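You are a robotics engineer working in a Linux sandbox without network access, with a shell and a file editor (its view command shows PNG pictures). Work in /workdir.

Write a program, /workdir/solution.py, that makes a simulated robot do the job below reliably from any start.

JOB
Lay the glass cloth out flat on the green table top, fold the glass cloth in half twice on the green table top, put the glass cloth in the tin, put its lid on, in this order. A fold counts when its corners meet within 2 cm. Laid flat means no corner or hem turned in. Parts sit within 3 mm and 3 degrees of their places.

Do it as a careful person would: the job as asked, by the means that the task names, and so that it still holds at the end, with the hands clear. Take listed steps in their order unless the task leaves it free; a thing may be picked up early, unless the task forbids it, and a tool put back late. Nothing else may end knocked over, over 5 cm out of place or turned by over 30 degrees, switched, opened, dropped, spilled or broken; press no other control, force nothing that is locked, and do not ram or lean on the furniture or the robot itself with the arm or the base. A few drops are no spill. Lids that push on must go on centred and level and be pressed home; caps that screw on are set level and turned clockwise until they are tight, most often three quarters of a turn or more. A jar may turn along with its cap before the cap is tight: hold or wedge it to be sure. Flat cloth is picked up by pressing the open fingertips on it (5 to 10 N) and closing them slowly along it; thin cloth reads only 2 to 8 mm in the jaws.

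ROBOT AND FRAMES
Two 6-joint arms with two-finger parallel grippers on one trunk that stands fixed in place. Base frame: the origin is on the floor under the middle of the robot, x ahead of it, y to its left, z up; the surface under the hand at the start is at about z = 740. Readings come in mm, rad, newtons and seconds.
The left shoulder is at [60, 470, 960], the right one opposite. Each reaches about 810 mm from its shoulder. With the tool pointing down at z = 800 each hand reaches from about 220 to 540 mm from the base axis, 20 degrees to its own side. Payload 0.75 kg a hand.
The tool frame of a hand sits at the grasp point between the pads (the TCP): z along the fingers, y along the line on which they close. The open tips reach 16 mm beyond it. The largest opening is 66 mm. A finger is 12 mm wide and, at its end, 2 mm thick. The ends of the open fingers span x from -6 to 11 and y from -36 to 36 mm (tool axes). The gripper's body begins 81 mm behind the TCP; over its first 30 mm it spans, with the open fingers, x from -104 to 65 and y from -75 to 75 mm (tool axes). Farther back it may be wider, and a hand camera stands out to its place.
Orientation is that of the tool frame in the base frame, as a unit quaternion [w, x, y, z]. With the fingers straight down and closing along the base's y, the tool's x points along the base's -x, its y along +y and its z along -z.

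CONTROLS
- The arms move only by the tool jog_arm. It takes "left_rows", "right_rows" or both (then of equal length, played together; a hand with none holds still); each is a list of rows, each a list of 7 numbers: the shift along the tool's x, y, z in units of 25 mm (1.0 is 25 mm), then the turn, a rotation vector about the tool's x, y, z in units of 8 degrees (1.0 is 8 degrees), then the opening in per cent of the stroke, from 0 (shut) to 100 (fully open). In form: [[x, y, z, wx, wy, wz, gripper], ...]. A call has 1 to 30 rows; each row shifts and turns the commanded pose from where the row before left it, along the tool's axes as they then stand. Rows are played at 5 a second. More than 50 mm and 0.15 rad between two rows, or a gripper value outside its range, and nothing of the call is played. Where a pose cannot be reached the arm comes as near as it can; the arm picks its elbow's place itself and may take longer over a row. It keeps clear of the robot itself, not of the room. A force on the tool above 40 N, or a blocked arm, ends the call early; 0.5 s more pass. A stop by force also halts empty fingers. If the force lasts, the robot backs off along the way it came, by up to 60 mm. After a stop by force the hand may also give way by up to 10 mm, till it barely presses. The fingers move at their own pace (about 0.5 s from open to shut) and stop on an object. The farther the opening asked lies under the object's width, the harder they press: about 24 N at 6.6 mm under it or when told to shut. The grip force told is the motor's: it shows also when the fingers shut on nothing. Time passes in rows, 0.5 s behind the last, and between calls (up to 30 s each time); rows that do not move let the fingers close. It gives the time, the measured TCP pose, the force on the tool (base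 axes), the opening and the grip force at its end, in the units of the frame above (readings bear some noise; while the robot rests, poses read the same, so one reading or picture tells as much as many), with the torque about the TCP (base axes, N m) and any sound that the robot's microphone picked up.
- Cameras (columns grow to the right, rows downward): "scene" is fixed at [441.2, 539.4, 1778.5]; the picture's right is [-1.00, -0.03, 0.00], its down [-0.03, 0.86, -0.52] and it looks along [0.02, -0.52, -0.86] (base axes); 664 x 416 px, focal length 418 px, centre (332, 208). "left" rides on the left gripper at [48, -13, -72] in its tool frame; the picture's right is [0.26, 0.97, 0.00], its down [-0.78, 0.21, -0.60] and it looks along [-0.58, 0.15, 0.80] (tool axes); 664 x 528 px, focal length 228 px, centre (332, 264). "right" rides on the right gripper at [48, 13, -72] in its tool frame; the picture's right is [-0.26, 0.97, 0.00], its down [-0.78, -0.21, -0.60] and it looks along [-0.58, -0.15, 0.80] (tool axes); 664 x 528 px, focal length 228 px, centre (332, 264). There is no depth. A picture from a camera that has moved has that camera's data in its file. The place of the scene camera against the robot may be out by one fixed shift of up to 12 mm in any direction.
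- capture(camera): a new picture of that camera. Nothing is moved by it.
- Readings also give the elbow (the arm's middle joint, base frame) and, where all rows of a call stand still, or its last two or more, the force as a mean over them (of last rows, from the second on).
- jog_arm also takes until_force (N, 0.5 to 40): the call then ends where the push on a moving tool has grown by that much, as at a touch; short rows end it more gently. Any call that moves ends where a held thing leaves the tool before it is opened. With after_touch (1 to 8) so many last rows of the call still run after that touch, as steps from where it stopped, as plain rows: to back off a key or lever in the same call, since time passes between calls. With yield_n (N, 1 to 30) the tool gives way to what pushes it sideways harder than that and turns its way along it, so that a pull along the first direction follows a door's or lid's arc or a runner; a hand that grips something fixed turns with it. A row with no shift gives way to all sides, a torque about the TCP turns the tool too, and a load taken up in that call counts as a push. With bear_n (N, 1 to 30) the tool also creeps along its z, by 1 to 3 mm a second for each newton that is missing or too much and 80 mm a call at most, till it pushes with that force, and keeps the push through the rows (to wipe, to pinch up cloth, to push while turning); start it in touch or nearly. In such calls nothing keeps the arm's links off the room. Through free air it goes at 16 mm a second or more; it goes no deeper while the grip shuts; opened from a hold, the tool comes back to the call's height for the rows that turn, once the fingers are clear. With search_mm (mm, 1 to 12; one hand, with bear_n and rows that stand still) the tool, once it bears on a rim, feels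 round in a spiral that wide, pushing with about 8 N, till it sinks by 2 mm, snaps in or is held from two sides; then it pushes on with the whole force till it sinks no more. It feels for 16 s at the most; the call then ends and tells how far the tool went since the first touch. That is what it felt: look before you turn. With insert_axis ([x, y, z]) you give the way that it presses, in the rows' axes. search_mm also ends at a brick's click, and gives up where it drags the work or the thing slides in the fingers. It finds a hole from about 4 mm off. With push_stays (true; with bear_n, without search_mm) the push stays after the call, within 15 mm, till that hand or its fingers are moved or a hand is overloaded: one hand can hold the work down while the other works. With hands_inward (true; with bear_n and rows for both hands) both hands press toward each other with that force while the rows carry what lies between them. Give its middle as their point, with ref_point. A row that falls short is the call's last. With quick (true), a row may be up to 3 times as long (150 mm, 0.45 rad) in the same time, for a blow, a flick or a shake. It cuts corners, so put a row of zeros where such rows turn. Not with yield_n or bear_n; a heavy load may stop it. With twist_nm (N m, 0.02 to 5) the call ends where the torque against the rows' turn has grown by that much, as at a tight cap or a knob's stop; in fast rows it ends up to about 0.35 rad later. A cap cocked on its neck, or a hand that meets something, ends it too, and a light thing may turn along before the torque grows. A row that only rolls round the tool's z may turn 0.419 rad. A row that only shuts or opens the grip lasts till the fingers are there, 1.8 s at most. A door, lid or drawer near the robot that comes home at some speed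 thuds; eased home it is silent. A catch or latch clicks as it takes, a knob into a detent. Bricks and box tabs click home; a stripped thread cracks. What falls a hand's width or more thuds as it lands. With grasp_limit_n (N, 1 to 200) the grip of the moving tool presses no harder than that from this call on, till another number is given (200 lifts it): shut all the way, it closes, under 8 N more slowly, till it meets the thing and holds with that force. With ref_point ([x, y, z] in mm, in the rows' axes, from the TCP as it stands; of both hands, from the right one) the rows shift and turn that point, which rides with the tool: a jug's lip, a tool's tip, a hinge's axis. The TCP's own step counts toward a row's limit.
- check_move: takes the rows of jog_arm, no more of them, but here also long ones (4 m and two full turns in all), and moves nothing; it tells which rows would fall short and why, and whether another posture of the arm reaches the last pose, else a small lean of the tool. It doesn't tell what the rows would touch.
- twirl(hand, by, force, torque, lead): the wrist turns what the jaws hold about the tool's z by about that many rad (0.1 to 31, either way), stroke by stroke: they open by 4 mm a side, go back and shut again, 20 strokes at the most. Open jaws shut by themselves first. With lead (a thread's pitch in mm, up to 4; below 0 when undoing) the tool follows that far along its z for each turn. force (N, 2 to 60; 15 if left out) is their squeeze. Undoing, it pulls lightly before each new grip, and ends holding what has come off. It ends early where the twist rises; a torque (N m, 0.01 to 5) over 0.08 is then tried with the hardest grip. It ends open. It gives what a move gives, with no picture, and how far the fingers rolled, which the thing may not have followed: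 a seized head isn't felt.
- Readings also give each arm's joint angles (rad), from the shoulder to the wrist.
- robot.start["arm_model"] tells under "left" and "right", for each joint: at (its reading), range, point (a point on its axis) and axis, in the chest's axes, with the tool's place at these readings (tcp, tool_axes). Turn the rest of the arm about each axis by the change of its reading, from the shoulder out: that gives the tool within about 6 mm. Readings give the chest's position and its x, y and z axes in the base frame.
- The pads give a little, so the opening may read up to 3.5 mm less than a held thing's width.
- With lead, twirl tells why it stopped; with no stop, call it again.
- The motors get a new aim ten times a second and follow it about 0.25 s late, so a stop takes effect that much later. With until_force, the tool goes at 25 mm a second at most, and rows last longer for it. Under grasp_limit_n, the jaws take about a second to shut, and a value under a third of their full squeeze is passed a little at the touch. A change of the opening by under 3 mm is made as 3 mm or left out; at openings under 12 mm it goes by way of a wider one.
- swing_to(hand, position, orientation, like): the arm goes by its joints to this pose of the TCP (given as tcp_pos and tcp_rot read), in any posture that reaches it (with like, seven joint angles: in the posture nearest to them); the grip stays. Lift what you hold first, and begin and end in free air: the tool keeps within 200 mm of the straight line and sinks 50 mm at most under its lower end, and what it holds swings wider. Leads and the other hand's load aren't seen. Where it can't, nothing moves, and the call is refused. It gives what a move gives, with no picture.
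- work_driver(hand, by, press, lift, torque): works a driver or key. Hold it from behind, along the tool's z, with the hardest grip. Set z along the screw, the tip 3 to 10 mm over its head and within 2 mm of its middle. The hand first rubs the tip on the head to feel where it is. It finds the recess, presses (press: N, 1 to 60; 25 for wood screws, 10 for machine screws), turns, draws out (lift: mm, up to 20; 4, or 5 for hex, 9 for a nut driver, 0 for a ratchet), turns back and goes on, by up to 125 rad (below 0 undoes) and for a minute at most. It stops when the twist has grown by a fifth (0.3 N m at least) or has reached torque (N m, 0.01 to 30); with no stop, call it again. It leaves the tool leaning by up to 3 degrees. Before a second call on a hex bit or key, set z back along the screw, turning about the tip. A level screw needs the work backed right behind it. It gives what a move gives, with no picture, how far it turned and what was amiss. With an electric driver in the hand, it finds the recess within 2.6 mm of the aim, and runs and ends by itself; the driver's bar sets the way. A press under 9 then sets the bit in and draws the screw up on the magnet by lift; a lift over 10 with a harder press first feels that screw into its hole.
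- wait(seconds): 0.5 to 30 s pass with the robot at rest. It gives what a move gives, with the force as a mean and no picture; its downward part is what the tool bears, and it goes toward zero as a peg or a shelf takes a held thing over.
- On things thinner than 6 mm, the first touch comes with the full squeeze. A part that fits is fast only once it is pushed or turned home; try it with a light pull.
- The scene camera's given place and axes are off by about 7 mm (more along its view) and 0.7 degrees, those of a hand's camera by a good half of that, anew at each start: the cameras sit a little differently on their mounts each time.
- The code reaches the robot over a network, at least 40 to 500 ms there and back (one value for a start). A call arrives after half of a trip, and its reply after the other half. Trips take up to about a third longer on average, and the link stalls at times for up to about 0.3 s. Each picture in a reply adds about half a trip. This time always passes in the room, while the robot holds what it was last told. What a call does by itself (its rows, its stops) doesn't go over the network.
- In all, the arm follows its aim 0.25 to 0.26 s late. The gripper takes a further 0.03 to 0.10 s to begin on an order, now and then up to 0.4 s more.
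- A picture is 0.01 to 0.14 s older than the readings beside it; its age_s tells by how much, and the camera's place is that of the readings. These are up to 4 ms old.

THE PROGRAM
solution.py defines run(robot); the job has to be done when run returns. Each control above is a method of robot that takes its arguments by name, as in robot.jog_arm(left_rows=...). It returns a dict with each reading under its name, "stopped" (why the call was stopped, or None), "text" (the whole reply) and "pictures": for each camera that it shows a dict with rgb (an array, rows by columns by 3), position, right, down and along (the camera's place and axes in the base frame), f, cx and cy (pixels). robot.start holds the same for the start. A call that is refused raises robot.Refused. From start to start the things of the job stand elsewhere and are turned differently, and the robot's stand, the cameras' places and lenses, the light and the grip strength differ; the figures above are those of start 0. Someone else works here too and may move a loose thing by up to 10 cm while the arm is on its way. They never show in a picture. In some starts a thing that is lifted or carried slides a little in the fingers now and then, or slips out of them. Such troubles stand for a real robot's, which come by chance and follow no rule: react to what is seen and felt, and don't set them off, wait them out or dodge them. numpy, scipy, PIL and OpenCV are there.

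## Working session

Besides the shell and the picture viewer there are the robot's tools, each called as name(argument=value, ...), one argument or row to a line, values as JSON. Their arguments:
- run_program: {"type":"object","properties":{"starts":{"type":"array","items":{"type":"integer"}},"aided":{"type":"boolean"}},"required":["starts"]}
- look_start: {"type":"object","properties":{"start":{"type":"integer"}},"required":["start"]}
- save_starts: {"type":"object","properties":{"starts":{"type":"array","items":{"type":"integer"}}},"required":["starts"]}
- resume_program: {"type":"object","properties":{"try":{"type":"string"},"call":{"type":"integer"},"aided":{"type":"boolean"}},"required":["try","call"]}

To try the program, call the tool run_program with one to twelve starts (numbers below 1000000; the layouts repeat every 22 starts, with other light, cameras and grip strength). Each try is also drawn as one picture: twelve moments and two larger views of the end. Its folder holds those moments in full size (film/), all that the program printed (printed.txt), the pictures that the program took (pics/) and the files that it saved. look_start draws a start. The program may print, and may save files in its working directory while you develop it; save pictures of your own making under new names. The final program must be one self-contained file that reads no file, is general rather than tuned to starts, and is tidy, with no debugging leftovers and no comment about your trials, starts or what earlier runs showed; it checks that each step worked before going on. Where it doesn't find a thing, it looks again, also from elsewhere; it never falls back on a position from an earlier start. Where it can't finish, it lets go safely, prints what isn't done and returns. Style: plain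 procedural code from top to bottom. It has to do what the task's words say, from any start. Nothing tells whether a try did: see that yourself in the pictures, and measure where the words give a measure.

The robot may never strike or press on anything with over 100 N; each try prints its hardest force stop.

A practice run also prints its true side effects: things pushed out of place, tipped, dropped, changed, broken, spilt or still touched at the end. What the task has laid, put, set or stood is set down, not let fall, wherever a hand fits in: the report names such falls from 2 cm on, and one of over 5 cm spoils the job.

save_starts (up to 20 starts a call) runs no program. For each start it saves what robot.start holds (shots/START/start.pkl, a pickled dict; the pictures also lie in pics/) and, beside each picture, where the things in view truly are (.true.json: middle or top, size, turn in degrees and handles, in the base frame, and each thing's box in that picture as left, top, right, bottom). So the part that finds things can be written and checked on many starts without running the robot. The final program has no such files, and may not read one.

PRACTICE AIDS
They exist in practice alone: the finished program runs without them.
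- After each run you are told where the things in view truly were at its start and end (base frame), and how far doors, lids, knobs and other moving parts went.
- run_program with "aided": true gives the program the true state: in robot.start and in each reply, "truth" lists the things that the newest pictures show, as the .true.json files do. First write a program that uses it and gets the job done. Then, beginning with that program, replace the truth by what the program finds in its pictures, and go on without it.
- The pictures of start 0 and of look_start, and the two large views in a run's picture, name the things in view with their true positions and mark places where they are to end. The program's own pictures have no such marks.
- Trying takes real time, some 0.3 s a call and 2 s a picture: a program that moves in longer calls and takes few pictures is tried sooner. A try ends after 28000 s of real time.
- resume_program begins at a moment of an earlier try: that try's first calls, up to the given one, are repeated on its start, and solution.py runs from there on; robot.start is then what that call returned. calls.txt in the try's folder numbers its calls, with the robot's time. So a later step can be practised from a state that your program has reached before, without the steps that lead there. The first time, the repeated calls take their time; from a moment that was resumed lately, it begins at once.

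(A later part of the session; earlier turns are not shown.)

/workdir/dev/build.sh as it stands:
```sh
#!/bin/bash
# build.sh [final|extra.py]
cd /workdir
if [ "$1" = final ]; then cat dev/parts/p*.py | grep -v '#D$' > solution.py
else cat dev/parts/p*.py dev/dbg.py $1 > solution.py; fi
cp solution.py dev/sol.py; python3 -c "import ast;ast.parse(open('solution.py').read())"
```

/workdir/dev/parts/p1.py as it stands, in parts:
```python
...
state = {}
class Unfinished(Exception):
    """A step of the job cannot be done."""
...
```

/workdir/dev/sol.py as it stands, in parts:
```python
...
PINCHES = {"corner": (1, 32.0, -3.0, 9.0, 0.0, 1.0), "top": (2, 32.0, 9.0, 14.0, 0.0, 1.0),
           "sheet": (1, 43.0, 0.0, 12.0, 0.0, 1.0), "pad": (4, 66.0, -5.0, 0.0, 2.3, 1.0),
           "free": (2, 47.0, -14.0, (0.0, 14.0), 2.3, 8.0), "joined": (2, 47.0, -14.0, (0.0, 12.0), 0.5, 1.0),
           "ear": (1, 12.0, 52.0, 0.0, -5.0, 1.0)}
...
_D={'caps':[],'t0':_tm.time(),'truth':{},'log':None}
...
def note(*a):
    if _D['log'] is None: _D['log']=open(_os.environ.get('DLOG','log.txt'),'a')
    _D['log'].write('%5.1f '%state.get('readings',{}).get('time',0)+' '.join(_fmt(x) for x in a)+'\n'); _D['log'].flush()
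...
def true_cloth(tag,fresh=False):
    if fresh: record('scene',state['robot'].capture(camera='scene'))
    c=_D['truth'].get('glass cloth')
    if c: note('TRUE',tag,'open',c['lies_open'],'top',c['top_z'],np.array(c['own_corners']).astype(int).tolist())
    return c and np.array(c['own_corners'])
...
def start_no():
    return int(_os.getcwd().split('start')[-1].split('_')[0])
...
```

```bash
cd /workdir; cp -r dev/parts dev/parts_v17; cat > dev/x31.py <<'EOF'

_run,_fc,_hl=run,folded_corners,hand_lid_over
def folded_corners(view):
    r=_fc(view); c=true_cloth('chk')
    d=sorted(float(np.linalg.norm((c[i]-c[j]))) for i in range(4) for j in range(i))
    worst=d[1] if state['folds']==1 else d[5]; note('JUDGE',state['folds'],bool(r),worst)
    return r
def hand_lid_over():
    if state['readings']['time']>560: raise Unfinished('debug time limit')
    return _hl()
def run(robot):
    _D['limit']=570
    if start_no()%2:
        PINCHES['free']=(2, 54.0, -14.0, (0.0, 14.0), 2.0, 8.0); PINCHES['joined']=(2, 54.0, -14.0, (0.0, 12.0), 0.5, 1.0)
    _run(robot)
EOF
dev/build.sh dev/x31.py
```

```text
(no output)
```

run_program(
  starts=[42,43,44,45,46,47,48,49,55,57,58,60],
  aided=true,
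)

```text
start 42: the program ran to its end; ended at 569 s after 336 calls; force stops 0; side effects: none; picture: runs/054_start42/film.png
truly, at the start (base frame, mm): glass cloth middle [479.0, -55.0, 761.0], its own corners [[398.0, 12.0, 741.0], [363.0, -104.0, 741.0], [519.0, -50.0, 801.0], [559.0, 58.0, 741.0]], 23% lying open; green table top top [570.0, -35.0, 740.0], turned 90.0 degrees; tin top [410.0, -380.0, 744.0], turned -90.0 degrees; tin lid middle [552.0, 276.0, 757.0], turned -179.0 degrees; tin middle [410.0, -380.0, 765.0], turned -90.0 degrees
truly, at the end (base frame, mm): glass cloth middle [408.0, -383.0, 748.0], its own corners [[317.0, -306.0, 747.0], [320.0, -308.0, 761.0], [316.0, -316.0, 760.0], [317.0, -302.0, 745.0]], 25% lying open; green table top top [570.0, -35.0, 740.0], turned 90.0 degrees; tin lid middle [407.0, -383.0, 805.0], turned 178.0 degrees; tin middle [410.0, -380.0, 765.0], turned -90.0 degrees; tube sleeve middle [363.0, 529.0, 775.0], turned -90.0 degrees
Not done: putting the lid on (debug time limit).

start 43: the program ran to its end; ended at 604 s after 345 calls; force stops 0; side effects: none; picture: runs/054_start43/film.png
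truly, at the start (base frame, mm): glass cloth middle [526.0, -5.0, 757.0], its own corners [[422.0, 38.0, 741.0], [412.0, -84.0, 741.0], [585.0, 6.0, 741.0], [627.0, 110.0, 742.0]], 31% lying open; green table top top [570.0, -35.0, 740.0], turned 90.0 degrees; tin top [410.0, -380.0, 744.0], turned -90.0 degrees; tin lid middle [403.0, 272.0, 757.0], turned 57.0 degrees; tin middle [410.0, -380.0, 765.0], turned -90.0 degrees
truly, at the end (base frame, mm): glass cloth middle [445.0, 3.0, 742.0], its own corners [[634.0, -165.0, 741.0], [280.0, -181.0, 741.0], [260.0, 172.0, 743.0], [603.0, 177.0, 745.0]], 98% lying open; green table top top [570.0, -35.0, 740.0], turned 90.0 degrees; tin top [410.0, -395.0, 744.0], turned -90.0 degrees; tin lid middle [584.0, 342.0, 757.0], turned 90.0 degrees; tin middle [410.0, -395.0, 765.0], turned -90.0 degrees; tube sleeve middle [363.0, 529.0, 775.0], turned -90.0 degrees
Not done: laying the cloth flat, folding it twice, putting it in the tin, putting the lid on (debug time limit).

start 44: the program ran to its end; ended at 601 s after 329 calls; force stops 0; side effects: none; picture: runs/054_start44/film.png
truly, at the start (base frame, mm): glass cloth middle [490.0, -174.0, 761.0], its own corners [[417.0, -138.0, 741.0], [398.0, -264.0, 741.0], [547.0, -149.0, 771.0], [539.0, -61.0, 741.0]], 24% lying open; tin top [410.0, -480.0, 744.0], turned -90.0 degrees; tin lid middle [502.0, 192.0, 757.0], turned 142.0 degrees; tin middle [410.0, -480.0, 765.0], turned -90.0 degrees
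truly, at the end (base frame, mm): glass cloth middle [406.0, -490.0, 749.0], its own corners [[309.0, -416.0, 749.0], [317.0, -412.0, 748.0], [312.0, -430.0, 756.0], [312.0, -413.0, 745.0]], 26% lying open; green table top top [570.0, -135.0, 740.0], turned 90.0 degrees; tin lid middle [417.0, -488.0, 800.0], turned 179.0 degrees; tube sleeve middle [363.0, 429.0, 775.0], turned -90.0 degrees; tube sleeve middle [411.0, 429.0, 775.0], turned -90.0 degrees; tube sleeve middle [363.0, 475.0, 775.0], turned -90.0 degrees; tube sleeve middle [411.0, 475.0, 775.0], turned -90.0 degrees; blue sample tube middle [459.0, 429.0, 785.0], turned -90.0 degrees; tin middle [410.0, -480.0, 765.0], turned -90.0 degrees; tube sleeve middle [363.0, 521.0, 775.0], turned -90.0 degrees; centrifuge tube rack middle [435.0, 475.0, 755.0], turned -90.0 degrees; red sample tube middle [459.0, 475.0, 785.0], turned -90.0 degrees
Not done: putting the lid on (debug time limit).

start 45: the program ran to its end; ended at 595 s after 410 calls; force stops 0; side effects: none; picture: runs/054_start45/film.png
truly, at the start (base frame, mm): glass cloth middle [470.0, -3.0, 761.0], its own corners [[381.0, 41.0, 741.0], [388.0, -84.0, 741.0], [502.0, -14.0, 804.0], [493.0, 113.0, 742.0]], 22% lying open; green table top top [570.0, -35.0, 740.0], turned 90.0 degrees; tin top [410.0, -380.0, 744.0], turned -90.0 degrees; tin lid middle [396.0, 251.0, 757.0], turned 18.0 degrees; tin middle [410.0, -380.0, 765.0], turned -90.0 degrees
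truly, at the end (base frame, mm): glass cloth middle [374.0, -5.0, 744.0], its own corners [[545.0, 130.0, 745.0], [274.0, 125.0, 743.0], [204.0, 15.0, 742.0], [521.0, -31.0, 752.0]], 59% lying open; green table top top [570.0, -35.0, 740.0], turned 90.0 degrees; tin top [410.0, -380.0, 744.0], turned -90.0 degrees; tin lid middle [593.0, 344.0, 757.0], turned 0.0 degrees; tin middle [410.0, -380.0, 765.0], turned -90.0 degrees; tube sleeve middle [363.0, 529.0, 775.0], turned -90.0 degrees
Not done: laying the cloth flat, folding it twice, putting it in the tin, putting the lid on (debug time limit).

start 46: the program ran to its end; ended at 571 s after 361 calls; force stops 1, the hardest at 44 N; side effects: none; picture: runs/054_start46/film.png
truly, at the start (base frame, mm): glass cloth middle [484.0, 13.0, 756.0], its own corners [[417.0, 82.0, 752.0], [364.0, -34.0, 741.0], [557.0, -22.0, 741.0], [584.0, 106.0, 742.0]], 30% lying open; green table top top [570.0, -35.0, 740.0], turned 90.0 degrees; tin top [410.0, -380.0, 744.0], turned -90.0 degrees; tin lid middle [443.0, 275.0, 757.0], turned 82.0 degrees; tin middle [410.0, -380.0, 765.0], turned -90.0 degrees
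truly, at the end (base frame, mm): glass cloth middle [417.0, -380.0, 748.0], its own corners [[337.0, -291.0, 747.0], [343.0, -289.0, 747.0], [337.0, -308.0, 767.0], [336.0, -289.0, 745.0]], 25% lying open; green table top top [570.0, -35.0, 740.0], turned 90.0 degrees; tin top [413.0, -378.0, 744.0], turned -90.0 degrees; tin lid middle [414.0, -377.0, 799.0], turned 0.0 degrees; tin middle [413.0, -378.0, 765.0], turned -90.0 degrees; tube sleeve middle [363.0, 529.0, 775.0], turned -90.0 degrees; tube sleeve middle [411.0, 529.0, 775.0], turned -90.0 degrees
Not done: putting the lid on (debug time limit).

start 47: the program ran to its end; ended at 601 s after 433 calls; force stops 0; side effects: none; picture: runs/054_start47/film.png
truly, at the start (base frame, mm): glass cloth middle [469.0, -72.0, 761.0], its own corners [[389.0, -28.0, 741.0], [388.0, -174.0, 741.0], [515.0, -68.0, 741.0], [428.0, 49.0, 741.0]], 25% lying open; green table top top [570.0, -35.0, 740.0], turned 90.0 degrees; tin top [410.0, -380.0, 744.0], turned -90.0 degrees; tin lid middle [428.0, 221.0, 757.0], turned 176.0 degrees; tin middle [410.0, -380.0, 765.0], turned -90.0 degrees
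truly, at the end (base frame, mm): glass cloth middle [333.0, 3.0, 745.0], its own corners [[417.0, 92.0, 741.0], [371.0, 90.0, 753.0], [413.0, 99.0, 745.0], [393.0, 60.0, 747.0]], 27% lying open; green table top top [570.0, -35.0, 740.0], turned 90.0 degrees; tin top [410.0, -380.0, 744.0], turned -90.0 degrees; tin lid middle [587.0, 342.0, 757.0], turned -177.0 degrees; tin middle [410.0, -380.0, 765.0], turned -90.0 degrees; tube sleeve middle [363.0, 529.0, 775.0], turned -90.0 degrees
Not done: folding it twice, putting it in the tin, putting the lid on (debug time limit).

start 48: the program ran to its end; ended at 611 s after 412 calls; force stops 0; side effects: none; picture: runs/054_start48/film.png
truly, at the start (base frame, mm): glass cloth middle [493.0, -51.0, 758.0], its own corners [[419.0, 7.0, 741.0], [373.0, -97.0, 741.0], [569.0, -58.0, 741.0], [543.0, 70.0, 741.0]], 28% lying open; green table top top [570.0, -35.0, 740.0], turned 90.0 degrees; tin top [410.0, -380.0, 744.0], turned -90.0 degrees; tin lid middle [438.0, 262.0, 757.0], turned -104.0 degrees; tin middle [410.0, -380.0, 765.0], turned -90.0 degrees; tube sleeve middle [411.0, 529.0, 775.0], turned -90.0 degrees; blue sample tube middle [459.0, 529.0, 785.0], turned -90.0 degrees; tube sleeve middle [363.0, 529.0, 775.0], turned -90.0 degrees
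truly, at the end (base frame, mm): glass cloth middle [337.0, -7.0, 744.0], its own corners [[414.0, 85.0, 750.0], [401.0, 78.0, 755.0], [395.0, 85.0, 758.0], [416.0, 83.0, 741.0]], 26% lying open; green table top top [570.0, -35.0, 740.0], turned 90.0 degrees; tin top [410.0, -380.0, 744.0], turned -90.0 degrees; tin lid middle [587.0, 345.0, 757.0], turned -90.0 degrees; tin middle [410.0, -380.0, 765.0], turned -90.0 degrees; tube sleeve middle [363.0, 529.0, 775.0], turned -90.0 degrees
Not done: folding it twice, putting it in the tin, putting the lid on (debug time limit).

start 49: the program ran to its end; ended at 635 s after 440 calls; force stops 0; side effects: none; picture: runs/054_start49/film.png
truly, at the start (base frame, mm): glass cloth middle [574.0, 64.0, 758.0], its own corners [[491.0, 125.0, 741.0], [473.0, -10.0, 741.0], [636.0, 42.0, 741.0], [656.0, 188.0, 741.0]], 27% lying open; green table top top [570.0, 65.0, 740.0], turned 90.0 degrees; tin top [410.0, -280.0, 744.0], turned -90.0 degrees; tin lid middle [559.0, 360.0, 757.0], turned 133.0 degrees; tin middle [410.0, -280.0, 765.0], turned -90.0 degrees
truly, at the end (base frame, mm): glass cloth middle [472.0, 244.0, 752.0], its own corners [[449.0, 164.0, 741.0], [567.0, 228.0, 756.0], [256.0, 252.0, 747.0], [579.0, 209.0, 754.0]], 29% lying open; green table top top [570.0, 65.0, 740.0], turned 90.0 degrees; tin top [422.0, -311.0, 744.0], turned -82.0 degrees; tin lid middle [587.0, 441.0, 757.0], turned 180.0 degrees; tin middle [422.0, -311.0, 765.0], turned -82.0 degrees
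Not done: laying the cloth flat, folding it twice, putting it in the tin, putting the lid on (debug time limit).

start 55: the program ran to its end; ended at 597 s after 403 calls; force stops 34, the hardest at 70 N; side effects: none; picture: runs/054_start55/film.png
truly, at the start (base frame, mm): glass cloth middle [445.0, -68.0, 763.0], its own corners [[364.0, -6.0, 741.0], [349.0, -152.0, 741.0], [489.0, -34.0, 798.0], [520.0, 48.0, 741.0]], 20% lying open; green table top top [570.0, -35.0, 740.0], turned 90.0 degrees; tin top [410.0, -380.0, 744.0], turned -90.0 degrees; tin lid middle [400.0, 277.0, 757.0], turned 177.0 degrees; tin middle [410.0, -380.0, 765.0], turned -90.0 degrees
truly, at the end (base frame, mm): glass cloth middle [430.0, -93.0, 756.0], its own corners [[330.0, -55.0, 742.0], [362.0, -216.0, 744.0], [454.0, -32.0, 774.0], [444.0, 37.0, 765.0]], 24% lying open; green table top top [570.0, -35.0, 740.0], turned 90.0 degrees; tin top [410.0, -380.0, 744.0], turned -90.0 degrees; tin lid middle [597.0, 342.0, 757.0], turned 180.0 degrees; tin middle [410.0, -380.0, 765.0], turned -90.0 degrees; tube sleeve middle [363.0, 529.0, 775.0], turned -90.0 degrees; tube sleeve middle [411.0, 529.0, 775.0], turned -90.0 degrees
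Not done: laying the cloth flat, folding it twice, putting it in the tin, putting the lid on (debug time limit).

start 57: the program ran to its end; ended at 587 s after 406 calls; force stops 0; side effects: none; picture: runs/054_start57/film.png
truly, at the start (base frame, mm): glass cloth middle [418.0, -74.0, 767.0], its own corners [[351.0, -31.0, 741.0], [344.0, -169.0, 741.0], [473.0, -56.0, 813.0], [391.0, 36.0, 741.0]], 21% lying open; green table top top [570.0, -85.0, 740.0], turned 90.0 degrees; tin top [410.0, -430.0, 744.0], turned -90.0 degrees; tin lid middle [461.0, 222.0, 757.0], turned 17.0 degrees; tin middle [410.0, -430.0, 765.0], turned -90.0 degrees
truly, at the end (base frame, mm): glass cloth middle [444.0, -34.0, 742.0], its own corners [[268.0, 136.0, 753.0], [579.0, 95.0, 741.0], [621.0, -209.0, 744.0], [275.0, -213.0, 743.0]], 96% lying open; green table top top [570.0, -85.0, 740.0], turned 90.0 degrees; tin top [410.0, -430.0, 744.0], turned -90.0 degrees; tin lid middle [589.0, 281.0, 757.0], turned 3.0 degrees; tube sleeve middle [363.0, 479.0, 775.0], turned -90.0 degrees; tin middle [410.0, -430.0, 765.0], turned -90.0 degrees; tube sleeve middle [411.0, 479.0, 775.0], turned -90.0 degrees; tube sleeve middle [363.0, 525.0, 775.0], turned -90.0 degrees; blue sample tube middle [459.0, 479.0, 785.0], turned -90.0 degrees
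Not done: laying the cloth flat, folding it twice, putting it in the tin, putting the lid on (debug time limit).

start 58: the program ran to its end; ended at 623 s after 370 calls; force stops 0; side effects: none; picture: runs/054_start58/film.png
truly, at the start (base frame, mm): glass cloth middle [545.0, -139.0, 765.0], its own corners [[468.0, -113.0, 741.0], [491.0, -253.0, 741.0], [553.0, -116.0, 804.0], [485.0, -38.0, 741.0]], 21% lying open; tin top [410.0, -480.0, 744.0], turned -90.0 degrees; tin lid middle [520.0, 188.0, 757.0], turned -22.0 degrees; tin middle [410.0, -480.0, 765.0], turned -90.0 degrees
truly, at the end (base frame, mm): glass cloth middle [404.0, -473.0, 748.0], its own corners [[326.0, -388.0, 760.0], [329.0, -407.0, 757.0], [335.0, -373.0, 745.0], [337.0, -377.0, 755.0]], 26% lying open; green table top top [570.0, -135.0, 740.0], turned 90.0 degrees; tin top [406.0, -475.0, 744.0], turned -90.0 degrees; tin lid middle [346.0, -67.0, 757.0], turned 3.0 degrees; tube sleeve middle [363.0, 429.0, 775.0], turned -90.0 degrees; tube sleeve middle [411.0, 429.0, 775.0], turned -90.0 degrees; tube sleeve middle [363.0, 475.0, 775.0], turned -90.0 degrees; tube sleeve middle [411.0, 475.0, 775.0], turned -90.0 degrees; blue sample tube middle [459.0, 429.0, 785.0], turned -90.0 degrees; tin middle [406.0, -475.0, 765.0], turned -90.0 degrees; tube sleeve middle [363.0, 521.0, 775.0], turned -90.0 degrees; centrifuge tube rack middle [435.0, 475.0, 755.0], turned -90.0 degrees; red sample tube middle [459.0, 475.0, 785.0], turned -90.0 degrees; tube sleeve middle [411.0, 521.0, 775.0], turned -90.0 degrees; yellow sample tube middle [507.0, 429.0, 785.0], turned -90.0 degrees
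Not done: putting the lid on (debug time limit).

start 60: the program ran to its end; ended at 597 s after 390 calls; force stops 2, the hardest at 48 N; side effects: none; picture: runs/054_start60/film.png
truly, at the start (base frame, mm): glass cloth middle [533.0, 161.0, 759.0], its own corners [[448.0, 174.0, 742.0], [485.0, 45.0, 741.0], [581.0, 172.0, 741.0], [506.0, 286.0, 741.0]], 25% lying open; green table top top [570.0, 165.0, 740.0], turned 90.0 degrees; tin top [410.0, -180.0, 744.0], turned -90.0 degrees; tin lid middle [415.0, 484.0, 757.0], turned 57.0 degrees; tin middle [410.0, -180.0, 765.0], turned -90.0 degrees
truly, at the end (base frame, mm): glass cloth middle [367.0, 149.0, 742.0], its own corners [[288.0, -27.0, 754.0], [290.0, -18.0, 744.0], [284.0, 327.0, 741.0], [287.0, 324.0, 748.0]], 50% lying open; green table top top [570.0, 165.0, 740.0], turned 90.0 degrees; tin top [412.0, -183.0, 744.0], turned -89.0 degrees; tin lid middle [592.0, 543.0, 757.0], turned 92.0 degrees; tin middle [412.0, -183.0, 765.0], turned -89.0 degrees
Not done: folding it twice, putting it in the tin, putting the lid on (debug time limit).
```

```bash
cd /workdir; r=$(ls runs | tail -1 | cut -c1-3); python3 dev/lay.py $r | cut -c1-260; python3 dev/pn.py strip $r | cut -c1-150; python3 dev/pn.py pad $r | cut -c1-150
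```

```text
42 
    done -3,-4 1,-5 lp3 m17 | bef -3,-4 1,-5 lp3 m17 | take -7,-3 0,-5 lp3 m18 | TIN -12,0 -4,-4 lp4 m20
43 
    done -7,0 1,3 lp18 m20
44 
    done 1,-5 4,-9 lp5 m11 | bef 0,-4 3,-9 lp6 m11 | take -5,-2 3,-10 lp5 m13 | take -11,-1 3,-10 lp5 m18 | TIN -15,-1 2,-6 lp6 m20
45 
    done -7,0 -4,1 lp29 m29
46 
    done -7,-2 2,-3 lp2 m19 | bef -8,-2 1,-5 lp2 m21 | take -9,-3 1,-5 lp2 m20 | TIN -17,0 1,-6 lp2 m28
47 
    done -34,14 8,23 lp40 m47
48 
    done -20,1 -14,-6 lp9 m27
49 
    done -44,-9 -23,-9 lp8 m46
55 
57 
    done -24,10 18,9 lp1 m46
58 
    done -29,5 -10,8 lp9 m33 | bef -29,7 -10,9 lp10 m33 | take -29,8 -9,9 lp10 m33 | TIN -32,7 -13,10 lp11 m36
60 
054:42  l 290 F  8.0 z 3.9 ro -3 d 10.2 [g23 in -2 F12] [g14 in -2 F 9]  7.0> 6.0   out  (-6 12 -3) (-6 11 1)  top-bot [4, -1, 5]
054:43  l 354 F 11.1 z 5.1 ro -3 d 15.2 [g23 in -4 F12] [g13 in -4 F 9]  3.0> 3.0   out  (-7 7 -3) (-7 5 26)  top-bot [11, -2, 17]
054:44  l 314 F  6.9 z 2.8 ro -3 d  8.7 [g24 in +3 F 7] [g15 in +2 F 4]  3.7> 3.7   out  (-6 7 7) (-4 3 27)  top-bot [1, -2, 10]
054:45  l 328 F  9.8 z 2.3 ro -2 d 14.2 [g22 in +0 F16] [g12 in -1 F14]  4.9> 4.1   out  (-5 12 20) (-4 12 13)  top-bot [13, 0, 1]
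054:46  l 318 F  6.7 z-0.1 ro -2 d 11.0 [g24 in +2 F11] [g15 in +1 F10]  4.0> 3.5   out  (-3 14 1) (-2 12 29)  top-bot [10, -12, 17]
054:47  l 308 F  7.9 z 1.4 ro -2 d 15.1 [g23 in +0 F10] [g13 in -2 F 9]  5.5> 3.7   back  (-1 13 -1) (-1 -9 34)  top-bot [-6, -15, 15]
054:47  l 562 F  7.6 z 1.8 ro -2 d 13.9 [g22 in -3 F10] [g14 in -3 F 9]  2.2> 2.2   out  (-1 12 2) (0 6 23)  top-bot [-2, -5, 10]
054:48  l 573 F 12.1 z 1.8 ro -2 d  9.6 [g23 in -1 F13] [g13 in -3 F12]  3.5> 3.4   out  (-2 8 7) (-1 14 0)  top-bot [2, -3, 2]
054:49  r 309 F 11.3 z 1.7 ro  3 d 12.3 [g22 in +1 F11] [g10 in +2 F 9] 10.0> 9.9   back  (-4 13 18) (-2 11 0)  top-bot [12, -1, 4]
054:49  r 357 F  9.8 z 0.6 ro  3 d 11.5 [g22 in +3 F10] [g12 in +2 F 8]  8.5> 7.7   back  (-1 9 12) (1 6 0)  top-bot [3, -2, 4]
054:49  r 408 F  9.0 z 0.6 ro  3 d 12.6 [g22 in +2 F10] [g13 in -0 F 9]  8.8> 7.5   back  (-1 9 13) (1 9 -1)  top-bot [3, -1, 4]
054:49  r 458 F  9.3 z 1.3 ro  3 d 12.8 [g23 in +4 F 8] [g14 in +2 F 8]  2.7> 2.7   out  (1 10 11) (3 10 1)  top-bot [-1, 1, 5]
054:57  l 306 F 16.6 z 4.5 ro -2 d 15.2 [g23 in -2 F16] [g13 in -4 F14]  2.9> 2.9   out  (-2 16 -2) (-1 15 28)  top-bot [4, -4, 17]
054:58  l 342 F 15.4 z 4.5 ro -3 d 12.1 [g23 in -1 F16] [g13 in -3 F16]  2.6> 2.6   out  (1 19 1) (1 17 0)  top-bot [1, -2, 2]
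054:42  r 393 F  7.4 z 0.8 ro  3 d 26.9 [g23 in +1 F10] [g15 in -0 F 8]  8.3> 7.3   
054:44  r 418 F  5.7 z 2.0 ro  3 d 27.2 [g22 in +5 F 8] [g15 in +3 F 9]  9.6> 5.0   
054:44  r 465 F  7.0 z 1.9 ro  3 d 28.7 [g22 in +1 F12] [g14 in -1 F 4]  8.1> 7.1 L 
054:46  r 402 F  7.4 z 1.6 ro  2 d 27.3 [g23 in +2 F12] [g14 in +1 F12]  7.8> 6.8   
054:58  r 442 F  5.3 z-0.7 ro  3 d 28.6 [g22 in +1 F10] [g13 in -1 F 9]  8.0> 7.2   
```

```bash
cd /workdir; ls dev dev/parts; wc -l dev/parts/*; ls runs | tail -15
```

```text
dev:
build.sh
c1.py
c2.py
c3.py
c4.py
c5.py
c6.py
cp.py
cq.py
curl.py
cz.py
dbg.py
dep.py
dl.py
e1.py
e2.py
e3.py
e4.py
ears.py
ed.py
f1.py
f2.py
fake.py
lay.py
lg.sh
lib0.py
m.py
mv.py
off.py
parts
parts_v1
parts_v10
parts_v11
parts_v12
parts_v13
parts_v14
parts_v15
parts_v16
parts_v17
parts_v2
parts_v3
parts_v4
parts_v5
parts_v6
parts_v7
parts_v8
parts_v9
pat.py
pin.py
plan.json
pn.py
pp.py
reg.py
rel.py
roll.py
rounds.py
seq.py
sh.sh
sol.py
summ.py
sv.py
t1.py
t10.py
t11.py
t12.py
t13.py
t14.py
t15.py
t2.py
t3.py
t4.py
t9.py
tc.py
tin.py
v1.py
x1.py
x10.py
x11.py
x12.py
x13.py
x14.py
x15.py
x16.py
x17.py
x18.py
x19.py
x2.py
x20.py
x21.py
x22.py
x23.py
x24.py
x25.py
x26.py
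x27.py
x28.py
x29.py
x3.py
x30.py
x31.py
x4.py
x5.py
x6.py
x7.py
x8.py
x9.py
xb.py
zq.py

dev/parts:
p1.py
p2.py
p3.py
p4.py
p5.py
p6.py
p7.py
p9.py
   409 dev/parts/p1.py
   247 dev/parts/p2.py
   133 dev/parts/p3.py
   168 dev/parts/p4.py
   667 dev/parts/p5.py
   237 dev/parts/p6.py
   223 dev/parts/p7.py
   107 dev/parts/p9.py
  2191 total
051_start39
052_start39
053_start39
054_start42
054_start43
054_start44
054_start45
054_start46
054_start47
054_start48
054_start49
054_start55
054_start57
054_start58
054_start60
```

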